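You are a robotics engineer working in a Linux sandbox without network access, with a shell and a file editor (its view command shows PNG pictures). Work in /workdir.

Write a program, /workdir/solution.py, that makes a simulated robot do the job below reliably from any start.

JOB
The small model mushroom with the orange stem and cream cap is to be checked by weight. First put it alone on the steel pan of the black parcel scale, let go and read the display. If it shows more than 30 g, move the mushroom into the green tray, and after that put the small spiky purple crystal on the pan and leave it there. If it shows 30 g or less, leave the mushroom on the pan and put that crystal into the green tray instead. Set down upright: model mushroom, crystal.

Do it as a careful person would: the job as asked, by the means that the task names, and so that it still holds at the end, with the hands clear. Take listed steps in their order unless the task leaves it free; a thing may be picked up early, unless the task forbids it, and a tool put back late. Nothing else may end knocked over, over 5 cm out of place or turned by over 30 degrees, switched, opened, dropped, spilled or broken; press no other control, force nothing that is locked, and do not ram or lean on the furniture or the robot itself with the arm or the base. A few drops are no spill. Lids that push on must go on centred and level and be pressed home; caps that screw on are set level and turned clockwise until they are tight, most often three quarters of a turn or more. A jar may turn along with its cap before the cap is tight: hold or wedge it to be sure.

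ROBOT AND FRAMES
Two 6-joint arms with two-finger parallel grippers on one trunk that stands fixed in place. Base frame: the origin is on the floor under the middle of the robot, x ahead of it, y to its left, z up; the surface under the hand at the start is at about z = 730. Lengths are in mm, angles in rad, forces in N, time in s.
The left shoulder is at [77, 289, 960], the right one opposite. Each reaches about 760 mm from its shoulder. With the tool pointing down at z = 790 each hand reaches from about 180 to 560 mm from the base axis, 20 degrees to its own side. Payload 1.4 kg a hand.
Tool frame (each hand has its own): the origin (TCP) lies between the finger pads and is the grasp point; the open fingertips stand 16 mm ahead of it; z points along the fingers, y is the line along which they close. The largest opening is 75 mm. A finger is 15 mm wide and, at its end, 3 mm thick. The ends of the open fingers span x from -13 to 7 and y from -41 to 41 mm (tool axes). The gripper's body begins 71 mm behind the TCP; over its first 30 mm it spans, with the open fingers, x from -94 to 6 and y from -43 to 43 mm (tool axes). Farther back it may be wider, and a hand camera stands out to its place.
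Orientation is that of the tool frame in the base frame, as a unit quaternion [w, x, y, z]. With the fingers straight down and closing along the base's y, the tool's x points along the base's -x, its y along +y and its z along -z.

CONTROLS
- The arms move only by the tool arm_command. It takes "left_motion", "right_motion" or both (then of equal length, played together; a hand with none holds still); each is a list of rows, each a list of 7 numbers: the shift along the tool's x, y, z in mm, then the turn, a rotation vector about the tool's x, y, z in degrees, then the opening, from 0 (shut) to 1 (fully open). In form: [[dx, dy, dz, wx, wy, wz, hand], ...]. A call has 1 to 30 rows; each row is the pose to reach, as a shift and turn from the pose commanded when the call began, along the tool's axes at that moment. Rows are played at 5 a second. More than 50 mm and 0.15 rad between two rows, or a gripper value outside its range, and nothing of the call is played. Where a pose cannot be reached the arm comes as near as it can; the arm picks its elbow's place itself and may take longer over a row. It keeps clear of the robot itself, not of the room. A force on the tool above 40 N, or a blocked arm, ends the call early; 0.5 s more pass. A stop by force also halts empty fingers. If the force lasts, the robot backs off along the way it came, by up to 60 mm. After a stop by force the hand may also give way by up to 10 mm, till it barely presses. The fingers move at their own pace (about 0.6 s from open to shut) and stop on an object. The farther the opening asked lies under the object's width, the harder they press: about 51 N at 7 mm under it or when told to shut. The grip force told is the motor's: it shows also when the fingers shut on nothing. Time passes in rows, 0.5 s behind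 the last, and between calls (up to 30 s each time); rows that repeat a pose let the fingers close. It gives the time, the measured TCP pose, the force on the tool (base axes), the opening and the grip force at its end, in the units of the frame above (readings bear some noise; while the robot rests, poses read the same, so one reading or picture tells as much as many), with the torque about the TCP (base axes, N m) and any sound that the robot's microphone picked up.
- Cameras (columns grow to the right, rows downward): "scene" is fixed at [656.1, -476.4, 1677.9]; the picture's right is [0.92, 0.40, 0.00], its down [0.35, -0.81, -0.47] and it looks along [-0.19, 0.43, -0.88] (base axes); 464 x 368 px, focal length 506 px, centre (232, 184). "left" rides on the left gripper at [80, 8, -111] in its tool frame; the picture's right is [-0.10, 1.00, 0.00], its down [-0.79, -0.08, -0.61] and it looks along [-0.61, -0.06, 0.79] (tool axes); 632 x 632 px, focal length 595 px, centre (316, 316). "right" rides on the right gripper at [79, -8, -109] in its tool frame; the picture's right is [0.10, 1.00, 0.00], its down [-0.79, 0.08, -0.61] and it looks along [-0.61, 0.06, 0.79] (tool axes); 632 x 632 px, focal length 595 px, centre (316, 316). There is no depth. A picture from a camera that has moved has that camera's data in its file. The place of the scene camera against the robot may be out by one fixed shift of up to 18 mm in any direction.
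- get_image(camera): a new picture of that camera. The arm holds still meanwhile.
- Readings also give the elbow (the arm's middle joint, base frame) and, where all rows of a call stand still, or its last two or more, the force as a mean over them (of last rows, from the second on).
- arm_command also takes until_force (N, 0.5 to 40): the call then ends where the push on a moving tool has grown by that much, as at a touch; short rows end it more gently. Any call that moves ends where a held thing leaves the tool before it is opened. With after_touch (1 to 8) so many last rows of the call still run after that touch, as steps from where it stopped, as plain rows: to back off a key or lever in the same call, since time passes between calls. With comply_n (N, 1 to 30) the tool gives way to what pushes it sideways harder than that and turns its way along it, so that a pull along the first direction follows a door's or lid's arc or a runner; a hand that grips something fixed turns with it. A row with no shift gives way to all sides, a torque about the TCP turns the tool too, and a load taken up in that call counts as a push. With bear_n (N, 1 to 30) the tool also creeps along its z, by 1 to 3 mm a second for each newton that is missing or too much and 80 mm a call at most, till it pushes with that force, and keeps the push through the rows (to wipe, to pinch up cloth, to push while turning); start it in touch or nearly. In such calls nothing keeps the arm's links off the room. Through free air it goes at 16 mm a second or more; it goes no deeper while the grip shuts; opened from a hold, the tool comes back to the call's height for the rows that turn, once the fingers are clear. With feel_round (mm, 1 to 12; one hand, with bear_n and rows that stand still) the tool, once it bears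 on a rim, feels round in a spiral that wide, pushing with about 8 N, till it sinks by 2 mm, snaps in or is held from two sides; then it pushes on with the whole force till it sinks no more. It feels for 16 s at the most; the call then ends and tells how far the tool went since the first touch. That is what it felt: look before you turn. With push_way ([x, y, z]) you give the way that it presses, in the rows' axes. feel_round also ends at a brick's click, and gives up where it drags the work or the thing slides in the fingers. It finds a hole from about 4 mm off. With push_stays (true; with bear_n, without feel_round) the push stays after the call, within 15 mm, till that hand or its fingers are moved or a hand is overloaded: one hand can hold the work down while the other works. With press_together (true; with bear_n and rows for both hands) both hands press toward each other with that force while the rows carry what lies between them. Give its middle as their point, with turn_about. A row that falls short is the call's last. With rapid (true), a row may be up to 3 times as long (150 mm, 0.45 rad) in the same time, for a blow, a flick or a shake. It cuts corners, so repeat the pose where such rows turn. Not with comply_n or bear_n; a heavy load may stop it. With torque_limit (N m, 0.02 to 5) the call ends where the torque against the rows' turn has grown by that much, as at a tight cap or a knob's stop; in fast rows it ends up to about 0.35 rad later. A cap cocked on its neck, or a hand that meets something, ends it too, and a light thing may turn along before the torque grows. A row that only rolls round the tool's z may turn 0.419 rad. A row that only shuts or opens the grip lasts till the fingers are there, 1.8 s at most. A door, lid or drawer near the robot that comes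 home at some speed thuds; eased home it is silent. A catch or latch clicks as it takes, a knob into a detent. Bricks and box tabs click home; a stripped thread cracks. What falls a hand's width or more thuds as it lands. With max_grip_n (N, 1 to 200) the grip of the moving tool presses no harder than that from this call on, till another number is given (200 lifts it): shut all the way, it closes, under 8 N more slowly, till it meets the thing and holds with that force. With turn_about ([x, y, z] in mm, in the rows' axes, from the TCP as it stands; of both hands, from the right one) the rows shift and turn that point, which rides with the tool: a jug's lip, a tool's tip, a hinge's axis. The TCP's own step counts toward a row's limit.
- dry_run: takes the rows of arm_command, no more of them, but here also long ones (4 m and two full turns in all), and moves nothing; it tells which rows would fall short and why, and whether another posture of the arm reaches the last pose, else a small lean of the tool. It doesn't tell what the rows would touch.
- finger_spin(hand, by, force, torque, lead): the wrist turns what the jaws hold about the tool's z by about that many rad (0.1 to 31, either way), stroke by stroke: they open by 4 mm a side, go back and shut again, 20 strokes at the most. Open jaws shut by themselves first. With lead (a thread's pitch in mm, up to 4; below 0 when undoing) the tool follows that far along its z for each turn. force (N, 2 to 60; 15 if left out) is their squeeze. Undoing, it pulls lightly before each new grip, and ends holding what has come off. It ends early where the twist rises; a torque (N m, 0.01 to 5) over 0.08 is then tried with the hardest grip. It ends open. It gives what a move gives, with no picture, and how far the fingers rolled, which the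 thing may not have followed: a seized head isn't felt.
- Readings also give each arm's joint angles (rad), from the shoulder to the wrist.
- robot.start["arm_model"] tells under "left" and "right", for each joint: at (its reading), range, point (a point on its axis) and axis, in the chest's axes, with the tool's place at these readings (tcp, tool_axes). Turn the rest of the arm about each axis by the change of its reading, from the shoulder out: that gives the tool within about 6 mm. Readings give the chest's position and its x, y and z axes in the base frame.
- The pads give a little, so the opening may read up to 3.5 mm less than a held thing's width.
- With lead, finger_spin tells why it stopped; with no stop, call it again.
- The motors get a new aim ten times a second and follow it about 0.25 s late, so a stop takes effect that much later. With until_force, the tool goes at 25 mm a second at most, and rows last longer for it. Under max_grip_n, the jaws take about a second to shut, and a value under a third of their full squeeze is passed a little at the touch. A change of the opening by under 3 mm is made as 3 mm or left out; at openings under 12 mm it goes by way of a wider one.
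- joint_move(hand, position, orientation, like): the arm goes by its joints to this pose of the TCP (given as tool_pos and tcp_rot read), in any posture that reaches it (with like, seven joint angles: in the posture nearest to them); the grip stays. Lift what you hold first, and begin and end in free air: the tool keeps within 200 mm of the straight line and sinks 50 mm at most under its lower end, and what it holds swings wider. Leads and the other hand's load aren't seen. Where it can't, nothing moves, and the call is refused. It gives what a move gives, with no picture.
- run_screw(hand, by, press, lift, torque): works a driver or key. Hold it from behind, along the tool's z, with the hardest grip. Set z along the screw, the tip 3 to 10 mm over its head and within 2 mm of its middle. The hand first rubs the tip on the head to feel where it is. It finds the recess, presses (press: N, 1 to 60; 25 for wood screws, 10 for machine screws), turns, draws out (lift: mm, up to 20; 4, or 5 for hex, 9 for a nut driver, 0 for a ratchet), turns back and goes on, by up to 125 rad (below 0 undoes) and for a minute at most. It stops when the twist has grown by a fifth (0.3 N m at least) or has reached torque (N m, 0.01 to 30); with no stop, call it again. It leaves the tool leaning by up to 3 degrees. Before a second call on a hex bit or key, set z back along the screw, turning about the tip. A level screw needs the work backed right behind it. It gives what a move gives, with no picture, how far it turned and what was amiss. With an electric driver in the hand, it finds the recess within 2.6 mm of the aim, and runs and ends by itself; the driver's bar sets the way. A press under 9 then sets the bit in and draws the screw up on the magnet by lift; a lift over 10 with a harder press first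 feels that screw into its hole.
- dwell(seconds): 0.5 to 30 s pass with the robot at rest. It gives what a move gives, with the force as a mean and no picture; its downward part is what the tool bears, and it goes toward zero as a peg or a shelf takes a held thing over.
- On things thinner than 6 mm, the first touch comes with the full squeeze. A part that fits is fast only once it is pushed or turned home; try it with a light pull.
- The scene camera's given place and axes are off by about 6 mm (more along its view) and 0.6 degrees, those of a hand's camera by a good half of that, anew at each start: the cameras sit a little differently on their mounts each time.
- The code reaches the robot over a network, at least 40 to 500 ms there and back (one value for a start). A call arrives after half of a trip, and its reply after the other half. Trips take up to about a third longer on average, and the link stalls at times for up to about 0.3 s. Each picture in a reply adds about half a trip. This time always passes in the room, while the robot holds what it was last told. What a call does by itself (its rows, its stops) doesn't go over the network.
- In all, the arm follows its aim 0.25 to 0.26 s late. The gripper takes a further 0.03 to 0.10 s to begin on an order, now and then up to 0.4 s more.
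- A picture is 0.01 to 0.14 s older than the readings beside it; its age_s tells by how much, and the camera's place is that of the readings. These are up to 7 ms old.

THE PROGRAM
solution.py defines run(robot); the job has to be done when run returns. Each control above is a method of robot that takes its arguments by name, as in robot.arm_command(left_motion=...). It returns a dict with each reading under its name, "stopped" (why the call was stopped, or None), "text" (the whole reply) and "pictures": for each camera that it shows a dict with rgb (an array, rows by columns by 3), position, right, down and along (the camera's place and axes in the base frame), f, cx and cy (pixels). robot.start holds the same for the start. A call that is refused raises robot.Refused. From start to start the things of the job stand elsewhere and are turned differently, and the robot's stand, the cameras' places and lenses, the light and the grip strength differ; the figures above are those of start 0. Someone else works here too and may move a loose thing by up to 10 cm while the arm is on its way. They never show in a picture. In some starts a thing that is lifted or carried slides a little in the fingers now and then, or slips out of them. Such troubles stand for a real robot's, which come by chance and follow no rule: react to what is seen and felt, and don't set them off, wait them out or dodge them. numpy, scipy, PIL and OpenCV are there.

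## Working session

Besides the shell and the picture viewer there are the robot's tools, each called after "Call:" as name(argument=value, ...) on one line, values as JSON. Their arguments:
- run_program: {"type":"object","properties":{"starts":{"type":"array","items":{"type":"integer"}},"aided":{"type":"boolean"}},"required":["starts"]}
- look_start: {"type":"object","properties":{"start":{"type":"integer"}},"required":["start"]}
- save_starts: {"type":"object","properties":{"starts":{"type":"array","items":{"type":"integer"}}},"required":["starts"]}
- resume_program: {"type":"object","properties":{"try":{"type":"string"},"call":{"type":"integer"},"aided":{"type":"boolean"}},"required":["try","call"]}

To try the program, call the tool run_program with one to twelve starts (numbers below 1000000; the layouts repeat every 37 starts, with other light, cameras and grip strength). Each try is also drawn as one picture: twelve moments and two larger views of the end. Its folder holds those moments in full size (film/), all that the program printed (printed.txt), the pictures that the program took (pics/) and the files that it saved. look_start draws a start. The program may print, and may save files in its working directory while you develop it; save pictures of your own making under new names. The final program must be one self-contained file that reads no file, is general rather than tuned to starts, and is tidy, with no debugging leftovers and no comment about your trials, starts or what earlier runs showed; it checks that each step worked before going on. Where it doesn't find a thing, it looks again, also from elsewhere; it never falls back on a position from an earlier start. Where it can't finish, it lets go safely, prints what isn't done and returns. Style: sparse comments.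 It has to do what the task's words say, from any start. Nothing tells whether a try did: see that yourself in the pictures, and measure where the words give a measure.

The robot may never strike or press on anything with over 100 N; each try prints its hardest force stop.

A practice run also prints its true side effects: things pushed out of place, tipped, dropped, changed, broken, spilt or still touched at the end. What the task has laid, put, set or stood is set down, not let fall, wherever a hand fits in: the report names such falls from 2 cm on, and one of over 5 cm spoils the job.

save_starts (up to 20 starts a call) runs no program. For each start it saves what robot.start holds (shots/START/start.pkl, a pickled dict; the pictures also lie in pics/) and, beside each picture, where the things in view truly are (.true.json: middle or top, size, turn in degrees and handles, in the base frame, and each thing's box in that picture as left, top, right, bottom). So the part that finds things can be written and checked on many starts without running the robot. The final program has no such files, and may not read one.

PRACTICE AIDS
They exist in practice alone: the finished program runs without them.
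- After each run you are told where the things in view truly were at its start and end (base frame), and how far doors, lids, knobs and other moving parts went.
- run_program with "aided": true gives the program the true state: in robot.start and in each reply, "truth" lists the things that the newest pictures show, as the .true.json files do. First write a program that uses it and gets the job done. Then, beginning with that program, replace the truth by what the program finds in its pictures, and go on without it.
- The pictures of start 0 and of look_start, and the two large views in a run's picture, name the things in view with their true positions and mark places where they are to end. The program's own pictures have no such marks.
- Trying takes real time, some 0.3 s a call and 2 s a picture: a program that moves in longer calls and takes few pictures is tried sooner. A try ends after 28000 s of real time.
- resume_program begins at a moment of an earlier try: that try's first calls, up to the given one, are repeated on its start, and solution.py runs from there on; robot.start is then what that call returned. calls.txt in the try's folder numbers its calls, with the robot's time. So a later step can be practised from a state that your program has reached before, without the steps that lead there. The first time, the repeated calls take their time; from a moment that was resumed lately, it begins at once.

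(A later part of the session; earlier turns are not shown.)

View /workdir/view/a.png

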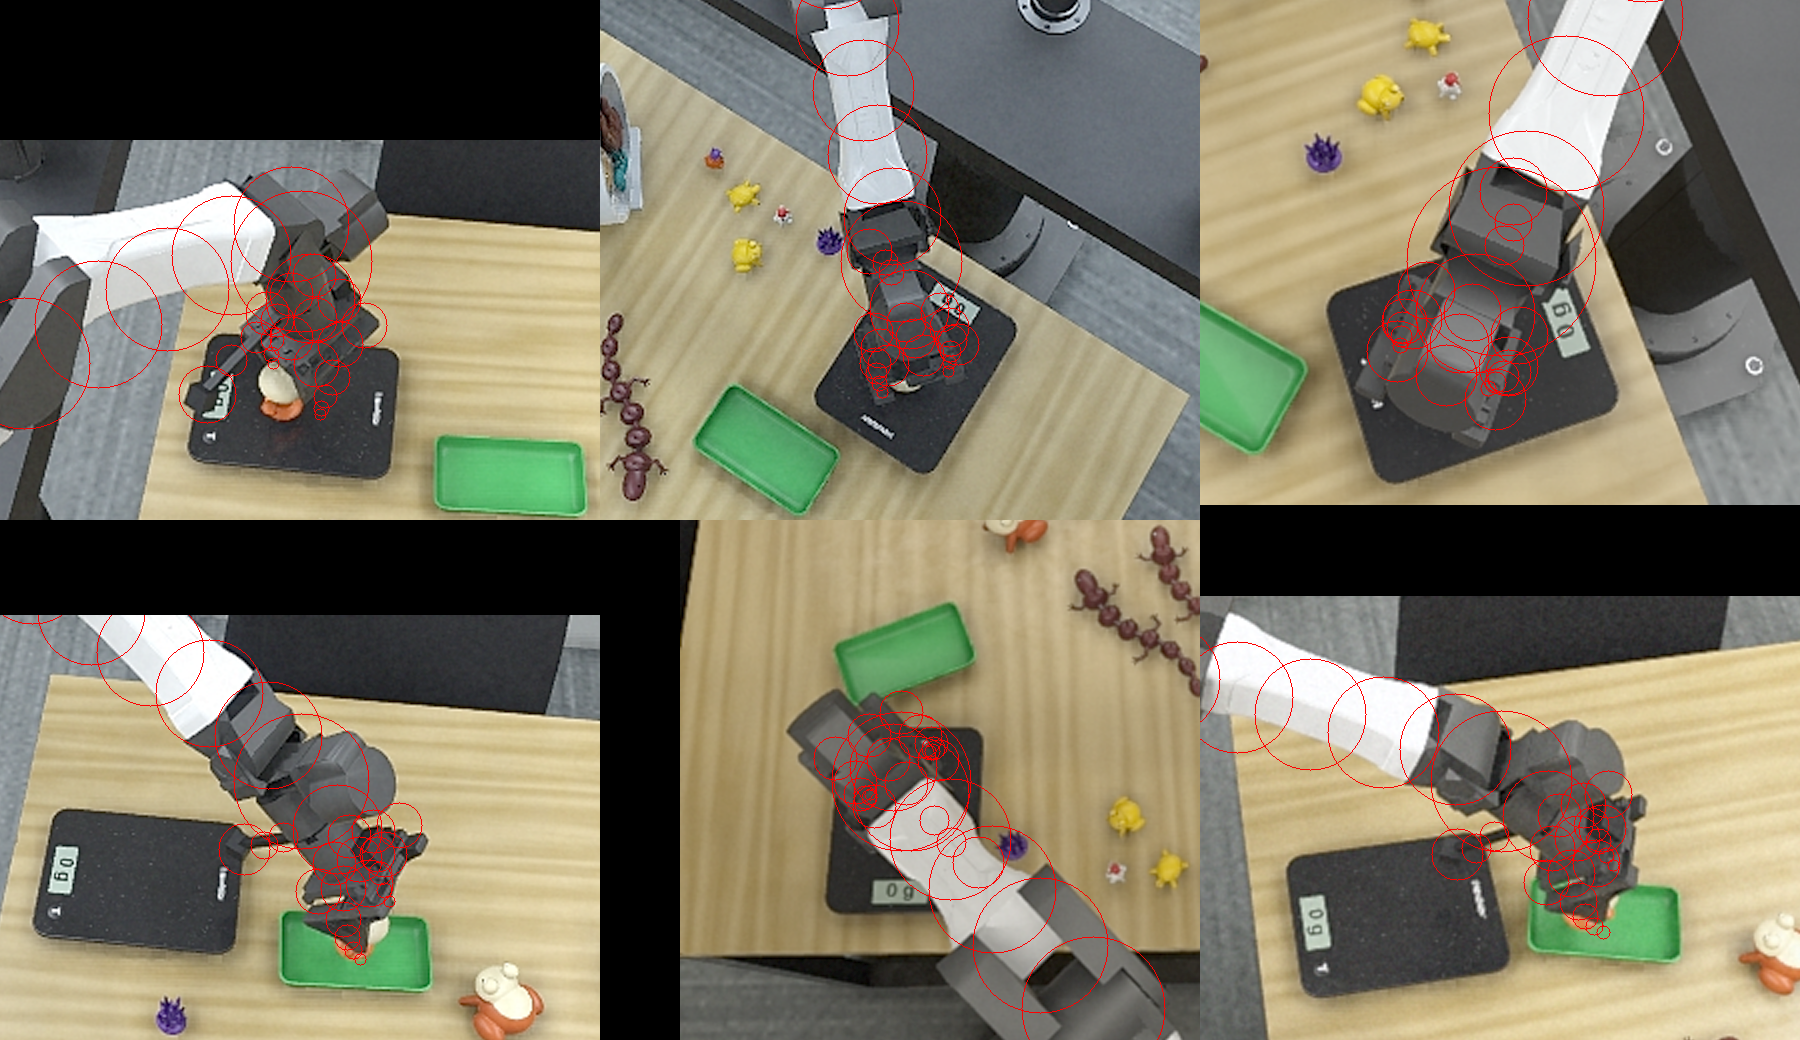

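```bash
cd /workdir && wc -l src/*.py dev/*.py && cat src/1_base.py src/2_view.py
```

```text
   188 src/1_base.py
   402 src/2_view.py
   352 src/3_arm.py
   393 src/4_job.py
    24 dev/base0.py
    26 dev/base1.py
     6 dev/build.py
    63 dev/dbg.py
    10 dev/e2.py
    36 dev/e3.py
    24 dev/e4.py
    25 dev/e5.py
    37 dev/e6.py
    35 dev/e7.py
    28 dev/e8.py
    11 dev/e_scene.py
     9 dev/ed.py
    22 dev/glyphs.py
    66 dev/kin.py
    10 dev/m.py
  1347 dev/main.py
     9 dev/mont.py
     9 dev/summ.py
    13 dev/t1.py
    19 dev/t2.py
    25 dev/t3.py
    41 dev/t4.py
    43 dev/t5.py
    17 dev/t6.py
    44 dev/vis0.py
  3334 total
"""Weighs the model mushroom on the parcel scale, then sorts it and the crystal by the reading.

Places are kept in the scene camera's frame (mm), and each arm is registered to it on the scale.
A tool state is [x, y, z, heading, bank, tilt]; a positive tilt points the fingers forward.
"""

from collections import namedtuple
from dataclasses import dataclass
from itertools import product

import cv2
import numpy as np
from numpy.linalg import norm
from scipy import ndimage
from scipy.optimize import least_squares, minimize
from scipy.sparse.csgraph import dijkstra
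from scipy.spatial.transform import Rotation

UP = np.array([0.0, 0.0, 1.0])
TABLE = 730.0
PAN = TABLE + 18
TRAY_FLOOR = TABLE + 4
TRAY_RIM = TABLE + 20
OVERHEAD = TABLE + 280
CARRY = TABLE + 42
OPEN = 75.0
SCALE_SIZE = (220, 170)
TRAY_SIZE = (160, 90)
PAN_SIZE = (140, 146)
PAN_MIDDLE = 18
DISPLAY_MIDDLE = -86
TRUNK_FRONT, TRUNK_TOP = 130, 920
LIMIT_G = 30
GRIP_N = 25
REGRIP_COST = 6


class Trouble(Exception):
    """A step did not work."""


# ---------------------------------------------------------------- geometry

def turn(vector):
    return cv2.Rodrigues(np.asarray(vector, float))[0]


def wrap(angles):
    return (angles + np.pi) % (2 * np.pi) - np.pi


def excess(value, limit, step):
    return (np.maximum(value - limit, 0) / step) ** 2


def unit(vector):
    return vector / norm(vector)


def level(heading):
    return np.stack([np.cos(heading), np.sin(heading), np.zeros_like(heading)], -1)


def angle(a, b):
    return np.arctan2(norm(np.cross(a, b)), a @ b)


def swing(a, b):
    """Rotation vector that turns direction a into direction b."""
    axis = np.cross(a, b)
    return axis / (norm(axis) + 1e-12) * angle(a, b)


def frames(states):
    angles = states[..., 3:].reshape(-1, 3) * [1, 1, -1]
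    rot = Rotation.from_euler("ZXY", angles).as_matrix() * [-1, 1, -1]
    return rot.reshape(states.shape[:-1] + (3, 3))


def state_of(point, rot):
    return np.r_[point, Rotation.from_matrix(rot * [-1, 1, -1]).as_euler("ZXY") * [1, 1, -1]]


def moved(states, shift):
    states = np.array(states, float)
    states[..., :3] += shift
    return states


def span(a, b):
    return np.maximum(norm((a - b)[..., :3], axis=-1), 280 * norm((a - b)[..., 3:], axis=-1))


def slab(size, corner, z):
    way = level(np.radians(np.add.outer([0, 90, 180, 270], np.linspace(0.01, 89.99, 6)).ravel()))
    return np.sign(way) * (np.array([*size, 0]) / 2 - corner) + corner * way + z * UP


def lathe(profile, sides=32):
    way = level(np.linspace(0, 2 * np.pi, sides, endpoint=False))
    return np.vstack([radius * way + z * UP for radius, z in profile])


def spheroid(radius, half_height, z):
    angles = np.linspace(np.arcsin(max(-0.995, -z / half_height)), 1.47, 15)
    return lathe(zip(radius * np.cos(angles), z + half_height * np.sin(angles)), 40)


class Place(namedtuple("Place", "x y yaw")):
    """Where a flat-bottomed thing stands."""

    def to_room(self, points):
        return np.asarray(points, float) @ turn(UP * self.yaw).T + [self.x, self.y, 0]

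    def to_own(self, points):
        return (points - [self.x, self.y, 0]) @ turn(UP * self.yaw)

    def beyond(self, points, size):
        over = np.abs(self.to_own(points)[..., :2]) - np.array(size) / 2
        return norm(np.maximum(over, 0), axis=-1) + np.minimum(over.max(-1), 0)


Pose = namedtuple("Pose", "foot axis")
Load = namedtuple("Load", "kind pose bias")


@dataclass(eq=False)
class Kind:
    """A thing's shape round its own axis, and how it is gripped."""

    name: str
    colour: str
    foot: np.ndarray
    body: np.ndarray
    cap: np.ndarray
    radius: float
    height: float
    lying_slope: float
    grip: float
    opening: float
    widths: tuple
    slant: float

    def envelope(self, pose, spare=0.0):
        return posed(lathe([(self.radius + spare, -spare), (self.radius + spare, self.height + spare)], 8), pose)


MUSHROOM = Kind(
    "mushroom", "orange", foot=spheroid(19.5, 5, 2), body=lathe([(9.5, 5), (7.5, 36)]), cap=spheroid(25.2, 14, 46),
    radius=25, height=61, lying_slope=0.13, grip=45, opening=75, widths=(30, 56), slant=0.35)
CRYSTAL = Kind(
    "crystal", "purple", foot=spheroid(15.6, 4.5, 3), body=lathe([(10, 5), (15, 22), (5, 39)]), cap=None,
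    radius=17, height=42, lying_slope=0.0, grip=22, opening=54, widths=(8, 39), slant=0.0)

SCALE_SHAPE = slab(SCALE_SIZE, 20, PAN - 0.5)
TRAY_SHAPE = np.vstack([slab(TRAY_SIZE, 11, TRAY_RIM), slab((155, 85), 11, TABLE + 6)])
RING_RADIUS, RING_WIDTH, RING_MIDDLE = 95, 50, TABLE + 103
RING_SHAPE = lathe([(RING_RADIUS, -RING_WIDTH / 2), (RING_RADIUS, RING_WIDTH / 2)])[:, [0, 2, 1]] + RING_MIDDLE * UP


def posed(shape, pose):
    return shape @ turn(swing(UP, pose.axis)).T + pose.foot


def grip_point(kind, pose):
    return pose.foot + kind.grip * pose.axis


def stands(pose):
    return angle(pose.axis, UP) < 0.6


def lying_axes(kind, count):
    return level(np.arange(count) * 2 * np.pi / count) * np.cos(kind.lying_slope) + np.sin(kind.lying_slope) * UP


def resting(kind, point, axis):
    """The pose with this axis on a surface, at a point of it."""
    return Pose(point + UP * kind.foot[:, 0].max() * norm(axis[:2]), axis)


def stand_off(kind, states):
    """States above and behind these grips, with the fingers over the thing's top and all of it in view."""
    rise = kind.height - kind.grip + 30
    back = rise * np.tan(np.clip(states[..., 5:] + kind.slant, -0.3, 1.08))
    return moved(states, rise * UP - back * level(states[..., 3]))


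# ---------------------------------------------------------------- pictures

def morph(mask, operation, radius):
    kernel = cv2.getStructuringElement(cv2.MORPH_ELLIPSE, (2 * radius + 1, 2 * radius + 1))
    return cv2.morphologyEx(mask.astype(np.uint8), operation, kernel) > 0


def contours(mask, least=0):
    found = cv2.findContours(mask.astype(np.uint8), cv2.RETR_EXTERNAL, cv2.CHAIN_APPROX_NONE)[0]
    return sorted((c[:, 0] for c in found if cv2.contourArea(c) >= least), key=cv2.contourArea, reverse=True)


def hull(pixels):
    return cv2.convexHull(pixels.astype(np.float32), returnPoints=False)[:, 0]


def paint(canvas, pixels, value=1):
    corners = np.clip(pixels[hull(pixels)], -4000, 4000)
    cv2.fillConvexPoly(canvas, np.round(corners * 8).astype(np.int32), value, shift=3)
    return canvas


def outward(corners):
    sides = np.roll(corners, -1, axis=0) - corners
    return sides[:, ::-1] * [1, -1] / (norm(sides, axis=1, keepdims=True) + 1e-9)


def outside(pixels, probes):
    """Signed distance of the probes from the convex outline of the pixels."""
    corners = pixels[hull(pixels)]
    normals = outward(corners)
    return (probes @ normals.T - np.sum(normals * corners, axis=1)).max(axis=1)


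def sample(image, pixels, fill=0.0):
    return cv2.remap(image.astype(np.float32), pixels.astype(np.float32), None, cv2.INTER_LINEAR, borderValue=fill)


def unhidden(pixels):
    """How many pixels a point lies inside the part of a hand picture that open fingers leave free."""
    u, v = pixels[..., 0], pixels[..., 1]
    ahead = np.minimum(np.minimum(u, 631 - u), 225 - v)
    between = np.minimum(np.minimum(u - 190, 445 - u), 495 - v)
    return np.minimum(v, np.maximum(ahead, between))


class View:
    """A picture with its camera. Colours are taken relative to the wood of the table."""

    def __init__(self, picture, wood=None):
        self.rgb = np.ascontiguousarray(picture["rgb"], np.uint8)
        self.position = np.array(picture["position"], float)
        self.rot = Rotation.from_matrix(np.array([picture[k] for k in ("right", "down", "along")]).T).as_matrix()
        self.f = picture["f"]
        self.centre = np.array([picture["cx"], picture["cy"]]) - 0.5
        self.smooth = cv2.GaussianBlur(self.rgb.astype(np.float32), (0, 0), 0.8)
        log = np.log(self.smooth + 10)
        tan = cv2.inRange(cv2.cvtColor(self.rgb, cv2.COLOR_RGB2HSV), (13, 40, 70), (33, 160, 255)) > 0
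        if wood is None or tan.mean() > 0.12:
            wood = np.median(log[tan] if tan.any() else log.reshape(-1, 3), axis=0)
        self.reference = wood
        log -= wood
        self.light = light = log[..., 1]
        red, blue = log[..., 0] - light, log[..., 2] - light
        self.wood = (abs(red - 0.02) < 0.13) & (abs(blue + 0.08) < 0.28) & (light > -1.2)
        self.grey = (abs(red + 0.12) < 0.18) & (abs(blue - 0.39) < 0.22)
        self.white = self.grey & (blue > 0.26) & (light > -0.15)
        self.cream = (abs(red + 0.08) < 0.11) & (abs(blue - 0.22) < 0.13) & (light > 0.05)
        self.green = (red < -0.35) & (blue < 0.12) & (light > -1.5)
        self.purple = (blue > 0.6) & (red > -0.05) & (blue - red > 0.45)
        self.orange = (red > 0.36) & (blue < 0.02)

    def project(self, points):
        local = (points - self.position) @ self.rot
        return self.f * local[..., :2] / np.maximum(local[..., 2:], 5) + self.centre

    def ray(self, pixels):
        flat = (np.asarray(pixels, float) - self.centre) / self.f
        return np.concatenate([flat, np.ones_like(flat[..., :1])], axis=-1) @ self.rot.T

    def on_plane(self, pixels, z):
        rays = self.ray(pixels)
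        return self.position + rays * (z - self.position[2]) / np.minimum(rays[..., 2:], -1e-3)

    def blank(self):
        return np.zeros(self.light.shape, np.uint8)

    def table(self):
        patches = contours(morph(self.wood, cv2.MORPH_OPEN, 3), 2500)
        return paint(self.blank(), np.vstack(patches)) > 0 if patches else self.blank() > 0

    def covered(self, shapes):
        canvas = self.blank()
        for shape in shapes:
            paint(canvas, self.project(shape))
        return canvas > 0

    def footprints(self, mask, z):
        return [self.on_plane(c, z)[:, :2].astype(np.float32) for c in contours(mask, 12)]


# ---------------------------------------------------------------- finding things from above

def find_box(view, mask, size, z):
    for outline in view.footprints(mask, z):
        middle, sides, degrees = cv2.minAreaRect(outline)
        fits = np.allclose(sorted(sides, reverse=True), size, atol=13)
        if fits and cv2.contourArea(outline) > 0.88 * sides[0] * sides[1]:
            return Place(*middle, np.radians(degrees + (0 if sides[0] > sides[1] else 90)))
    return None


def find_tray(view):
    return find_box(view, morph(view.green, cv2.MORPH_CLOSE, 1), TRAY_SIZE, TRAY_RIM - 4)


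def find_scale(view):
    dark = view.grey & (view.light < -0.5) & morph(view.table(), cv2.MORPH_ERODE, 2)
    dark = ndimage.binary_fill_holes(morph(dark, cv2.MORPH_CLOSE, 1))
    place = find_box(view, morph(dark, cv2.MORPH_OPEN, 5), SCALE_SIZE, PAN)
    if place is None:
        return None
    window = slab((16, 50), 7, PAN) + [DISPLAY_MIDDLE, 0, 0]
    both = (place, place._replace(yaw=place.yaw - np.pi))
    return max(both, key=lambda p: sample(view.light, view.project(p.to_room(window))[None]).mean())


def shifted(view, shape, others, colour=None):
    """Whether table shows where the shape should be, or its colour shows well outside it."""
    inside = view.covered([shape])
    bare = view.wood & morph(inside, cv2.MORPH_ERODE, 3) & ~view.covered(others)
    stray = 0 if colour is None else np.sum(colour & morph(inside, cv2.MORPH_DILATE, 30) & ~morph(inside, cv2.MORPH_DILATE, 4))
    return bare.sum() + stray > 0.06 * inside.sum()


def spot(view, kind):
    """Grip points of the blobs in a picture from above that may be this thing, likeliest first."""
    z = TABLE + kind.grip + 3
    found = []
    if kind is CRYSTAL:
        for outline in view.footprints(morph(view.purple, cv2.MORPH_CLOSE, 1), z):
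            found.append((0.7 * abs(np.log(cv2.contourArea(cv2.convexHull(outline)) / 620)), outline))
    else:
        ground = cv2.medianBlur(view.rgb[..., 2].copy(), int(view.f / 16) * 2 + 1)
        caps = morph(view.cream & (view.smooth[..., 2] > 1.24 * ground), cv2.MORPH_OPEN, 2)
        stems = view.on_plane(np.argwhere(view.orange)[:, ::-1], z)[:, :2]
        pixel = ((view.position[2] - z) / view.f) ** 2
        for outline in view.footprints(caps, z):
            middle, sides, _ = cv2.minAreaRect(outline)
            stem = pixel * np.sum(norm(stems - middle, axis=1) < 62)
            ragged = abs(cv2.contourArea(outline) / (np.pi / 4 * sides[0] * sides[1]) - 1)
            lying = 0.2 + abs(min(sides) - 29) / 25 + (stem < 250)
            flaw = abs(max(sides) - 50) / 25 + min(abs(min(sides) - 48) / 25, lying)
            found.append((flaw + 2 * ragged + max(0, stem - 1100) / 1000, outline))
    found.sort(key=lambda item: item[0])
    return [np.r_[cv2.minAreaRect(outline)[0], z] for flaw, outline in found if flaw < 0.7]


def find_ring(views, near):
    """Place of the tall white ring, from its outline in weighted views."""
    maps, seeds = [], []
    for view, ignore, weight in views:
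        white = morph(view.white & ~ignore, cv2.MORPH_OPEN, 3)
        wood = view.wood.astype(np.uint8)
        for outline in contours(white, 150)[:3]:
            paint(wood, outline, 0)
            seeds.append(view.on_plane(outline.mean(axis=0), RING_MIDDLE + 30)[:2])
        votes = cv2.resize(np.float32(white) - wood, None, fx=0.5, fy=0.5, interpolation=cv2.INTER_AREA)
        maps.append((view, votes * weight * (2 * norm(view.position - near) / view.f) ** 2))

    def cost(x):
        shape = Place(x[0], x[1], x[2] / 100).to_room(RING_SHAPE)
        covers = (paint(np.zeros(m.shape, np.uint8), v.project(shape) / 2 - 0.25) for v, m in maps)
        return -sum(float(m[c > 0].sum()) for c, (_, m) in zip(covers, maps))

    steps = (-70, -35, 0, 35, 70)
    starts = [np.array([x + dx, y + dy, yaw]) for x, y in seeds if norm([x, y] - near[:2]) < 420
              for dx in steps for dy in steps for yaw in range(0, 314, 35)]
    fits = [minimize(cost, x, method="Nelder-Mead",
                     options={"initial_simplex": x + 25 * np.eye(4, 3), "xatol": 0.7, "fatol": 20})
            for x in sorted(starts, key=cost)[:8]]
    best = min(fits, key=lambda fit: fit.fun, default=None)
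    return Place(best.x[0], best.x[1], best.x[2] / 100) if best is not None and best.fun < -600 else None


# ---------------------------------------------------------------- measuring with a hand camera

def finger_tip(view, expected):
    u, v = np.round(expected).astype(int)
    labels, _ = ndimage.label(view.light[v - 35:v + 65, u - 60:u + 60] < -0.6)
    finger = (labels == labels[-1, 60]) & (labels > 0)
    widths = finger.sum(axis=1)
    top = np.argmax(widths >= 3)
    if 3 <= top <= 70 and 9 < widths[top + 10] < 26 and 18 < widths[top + 25] < 42:
        return np.array([u - 60 + np.nonzero(finger[top + 3])[0].mean(), v - 35 + top])
    return None


def register(view, pivot, scale, tray):
    """The camera's shift and turn about the pivot, and the tray's place, that fit the picture."""
    position, rot = view.position, view.rot

    def border(mask):
        edge = mask & ~morph(mask, cv2.MORPH_ERODE, 1) & morph(view.wood, cv2.MORPH_DILATE, 4)
        pixels = np.argwhere(edge)[::2, ::-1].astype(float)
        return pixels[unhidden(pixels) > 2]

    def nudged(x):
        return Place(*(np.array(tray) + x[6:] * [5, 5, 0.02]))

    def misses(x, edges):
        skew = turn(x[3:6] * 0.06)
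        view.position, view.rot = pivot + skew @ (position - pivot) + x[:3] * [15, 15, 8], skew @ rot
        shapes = (scale.to_room(SCALE_SHAPE), nudged(x).to_room(TRAY_SHAPE))
        return [outside(view.project(shape), pixels) + 0.5 for shape, pixels in zip(shapes, edges)]

    def residuals(x, edges, width):
        off = np.concatenate(misses(x, edges)) / width
        return np.r_[0.6 * off / np.sqrt(1 + off ** 2), x]

    borders = [border(morph(view.grey, cv2.MORPH_OPEN, 3)), border(morph(view.green, cv2.MORPH_OPEN, 2))]
    fits = []
    for x in np.vstack([np.zeros(9), np.eye(9)[3:6], -np.eye(9)[3:6]]):
        for width in (25, 10, 4, 1.5):
            close = [pixels[abs(off) < 3 * width] for pixels, off in zip(borders, misses(x, borders))]
            x = least_squares(residuals, x, args=(close, width), max_nfev=12).x
        fits.append(([int(np.sum(abs(off) < 2)) for off in misses(x, borders)], x))
    hits, x = max(fits, key=lambda fit: sum(fit[0]) - 2 * fit[1] @ fit[1])
    view.position, view.rot = position, rot
    if hits[0] < 120 or abs(x).max() > 3.5:
        return None
    return x[:3] * [15, 15, 8], turn(x[3:6] * 0.06), nudged(x) if hits[1] > 60 else None


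def match_blob(view, kind, outline, axis):
    """Pose with this axis whose silhouette covers the blob, and how well it does."""
    size = np.ptp(outline, axis=0).max()
    low = np.maximum(outline.min(axis=0) - 0.5 * size, 0)
    high = np.minimum(outline.max(axis=0) + 0.5 * size, view.light.shape[::-1])
    zoom = 56 / size
    blob = np.zeros(np.ceil((high - low) * zoom).astype(int)[::-1], np.uint8)
    cv2.fillPoly(blob, [np.round((outline - low) * zoom * 8).astype(np.int32)], 1, shift=3)
    middle = np.argwhere(blob).mean(axis=0)[::-1]
    aim, depth = low + middle / zoom, view.f * zoom * np.sqrt(1000 / blob.sum())
    for _ in range(4):
        pose = Pose(view.position + view.ray(aim) * depth - 14 * axis, axis)
        drawn = np.zeros_like(blob)
        parts = [(kind.foot, 1), (kind.body, 1)]
        if kind.cap is not None and (view.position - pose.foot) @ axis > 20:
            parts.append((kind.cap, 0))
        for shape, value in parts:
            paint(drawn, (view.project(posed(shape, pose)) - low) * zoom, value)
        if drawn.sum() < 30:
            return 0.0, pose
        aim = aim + (middle - np.argwhere(drawn).mean(axis=0)[::-1]) / zoom
        depth *= np.sqrt(drawn.sum() / blob.sum())
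    return (drawn & blob).sum() / (drawn | blob).sum(), pose


def rim(view, shape, pose):
    """Points of the shape on its silhouette, their pixels and their outward normals."""
    pixels = view.project(posed(shape, pose))
    order = hull(pixels)
    normals = outward(pixels[order])
    normals += np.roll(normals, 1, axis=0)
    return shape[order], pixels[order], normals / (norm(normals, axis=1, keepdims=True) + 1e-9)


def contrast(view, pixels, normals, step):
    change = sample(view.smooth, pixels + step * normals, np.nan) - sample(view.smooth, pixels - step * normals, np.nan)
    return np.nan_to_num(norm(change, axis=-1))


def find_edges(view, shape, pose, reach, mask):
    _, pixels, normals = rim(view, shape, pose)
    steps = np.arange(-reach, reach + 0.1, 0.5)
    normals = normals[:, None]
    probes = pixels[:, None] + normals * steps[:, None]
    strength = contrast(view, probes, normals, 1) * np.exp(-0.5 * (steps / reach) ** 2)
    if mask is not None:
        strength *= (sample(mask, probes - 3 * normals) > 0.5) & (sample(mask, probes + 3.5 * normals) < 0.5)
    clear = strength.max(axis=1) > 7
    return probes[np.arange(len(probes)), strength.argmax(axis=1)][clear]


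def lean_to_cap(view, kind, pose, slack):
    """Leans the pose so that the cap's outline lies on the strongest edges."""
    points, _, normals = rim(view, kind.cap, pose)
    grid = np.linspace(-1, 1, 25) * (2 + kind.grip * slack)
    shifts = np.stack(np.meshgrid(grid, grid, 2 * grid[::3]), axis=-1).reshape(-1, 3)
    shifts = shifts @ (turn(swing(view.rot[:, 2], unit(grip_point(kind, pose) - view.position))) @ view.rot).T
    pixels = view.project(posed(points, pose) + shifts[:, None])
    score = np.sqrt(np.minimum(contrast(view, pixels, normals, 2), 50)).mean(axis=1)
    shift = shifts[np.argmax(score - 0.01 * (shifts @ pose.axis) ** 2)]
    return Pose(pose.foot + shift, pose.axis)


def support(view, shape, pose, edges, tolerance):
    """The share of the shape's outline that has an edge on it."""
    _, pixels, _ = rim(view, shape, pose)
    return np.sum(abs(outside(pixels, edges)) < tolerance) / len(pixels)


def refine(view, kind, pose, slack):
    """Fits the outlines of foot and cap, and tells how well they fit. The axis may change by about slack (rad)."""
    mask, expected = getattr(view, kind.colour), pose.axis
    across = turn(swing(UP, expected))[:, :2]

    def pose_of(x):
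        return Pose(x[:3], unit(expected + across @ x[3:]))

    def residuals(x, parts, start):
        off = np.concatenate([outside(view.project(posed(shape, pose_of(x))), edges) for shape, edges in parts])
        return np.r_[off / (1 + off ** 2) ** 0.4, x[3:] / slack * 2, (x[:3] - start) / 10]

    def fit(parts, start):
        x = np.r_[start.foot, start.axis @ across / (start.axis @ expected)]
        scales = [1, 1, 1, 0.02, 0.02]
        return pose_of(least_squares(residuals, x, args=(parts, start.foot), x_scale=scales, max_nfev=15).x)

    zoom = view.f / norm(pose.foot - view.position)
    for reach in (4, 2):
        pose = fit([(kind.foot, find_edges(view, kind.foot, pose, max(4, reach * zoom), mask))], pose)
    cap_pose = lean_to_cap(view, kind, pose, slack) if kind.cap is not None else None
    for reach in (1.5, 0.8):
        parts = [(kind.foot, find_edges(view, kind.foot, pose, max(3, reach * zoom), mask))]
        if kind.cap is not None:
            parts.append((kind.cap, find_edges(view, kind.cap, cap_pose, max(3, reach * zoom), None)))
        pose = cap_pose = fit(parts, pose)
    return np.mean([support(view, shape, pose, edges, 0.5 + 0.25 * zoom) for shape, edges in parts]), pose


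def sightings(view, kind, expected, within, slack, other_axes):
    """Poses of all that looks like this thing within reach of the expected pose in a hand picture."""
    def scored(overlap, pose, freedom):
        quality, pose = refine(view, kind, pose, freedom) if overlap > 0.55 else (0.0, pose)
        return overlap + quality, pose

    found = []
    for outline in contours(morph(getattr(view, kind.colour), cv2.MORPH_CLOSE, 2), 150)[:8]:
        if norm(np.cross(unit(view.ray(outline.mean(axis=0))), expected.foot - view.position)) > within + 25:
            continue
        if kind.cap is None:
            outline = outline[hull(outline)]
        fits = [scored(*match_blob(view, kind, outline, expected.axis), slack)]
        if fits[0][0] < 1.38:
            matches = sorted((match_blob(view, kind, outline, axis) for axis in other_axes), key=lambda m: -m[0])
            fits += [(score - 0.15, pose) for score, pose in (scored(*match, 0.25) for match in matches[:3])]
        score, pose = max(fits, key=lambda fit: fit[0])
        if score > 1.12:
            found.append(pose)
    return found


# ---------------------------------------------------------------- the display

DIGITS = """
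@GLYPHS@
"""
GLYPHS = [cv2.resize(np.float32([[".:+#".index(c) for c in row] for row in rows]), (44, 64), interpolation=cv2.INTER_CUBIC)
          for rows in zip(*(line.split() for line in DIGITS.strip().splitlines()))]


def display_face(view, scale):
    """The display window, upright and 240 by 96 pixels, or None where it is not wholly seen."""
    ahead, left = np.meshgrid(np.arange(36, -23, -0.25), np.arange(52, -52, -0.25), indexing="ij")
    points = scale.to_room(np.stack([ahead + DISPLAY_MIDDLE, left, np.full_like(left, PAN)], axis=-1))
    patch = cv2.GaussianBlur(sample(view.rgb[..., 1], view.project(points)), (0, 0), 1)
    dark, bright = np.percentile(patch, [30, 93])
    for outline in contours(patch > (dark + bright) / 2, 18000):
        corners = np.float32([outline[np.argmax(outline @ way)] for way in ((-1, -1), (1, -1), (1, 1), (-1, 1))])
        sides = norm(corners - np.roll(corners, -1, axis=0), axis=1)
        if np.allclose(sides, [243, 96, 243, 96], rtol=0.12):
            warp = cv2.getPerspectiveTransform(corners, np.float32([[0, 0], [239, 0], [239, 95], [0, 95]]))
            return cv2.warpPerspective(patch, warp, (240, 96))
    return None


def read_face(face):
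    """The grams shown. The text is centred, so its width tells the number of digits."""
    paper = cv2.blur(np.percentile(face[4:-4], 95, axis=0)[None].astype(np.float32), (31, 1))
    ink = 1 - np.float32(face) / np.maximum(paper, 1)
    columns = np.nonzero(np.sum(ink[8:-8, 6:-6] > 0.55 * np.percentile(ink, 97), axis=0) > 2)[0]
    if len(columns) == 0:
        return None
    count = int(round((np.ptp(columns) - 66) / 45))
    if not 1 <= count <= 3:
        return None
    zoom = 1.057 if count < 3 else 1.0
    grams = 0
    for i in range(count):
        middle = 120 + 44 * zoom * (i - 0.3 - count / 2)
        warp = np.float32([[zoom, 0, middle - 27.5 * zoom], [0, zoom, 43 - 36.5 * zoom]])
        cell = cv2.warpAffine(ink, warp, (56, 74), flags=cv2.WARP_INVERSE_MAP | cv2.INTER_LINEAR)
        scores = [cv2.matchTemplate(cell, glyph, cv2.TM_CCOEFF_NORMED).max() for glyph in GLYPHS]
        second, best = np.sort(scores)[-2:]
        if best < 0.8 or best - second < 0.03:
            return None
        grams = 10 * grams + int(np.argmax(scores))
    return grams
```

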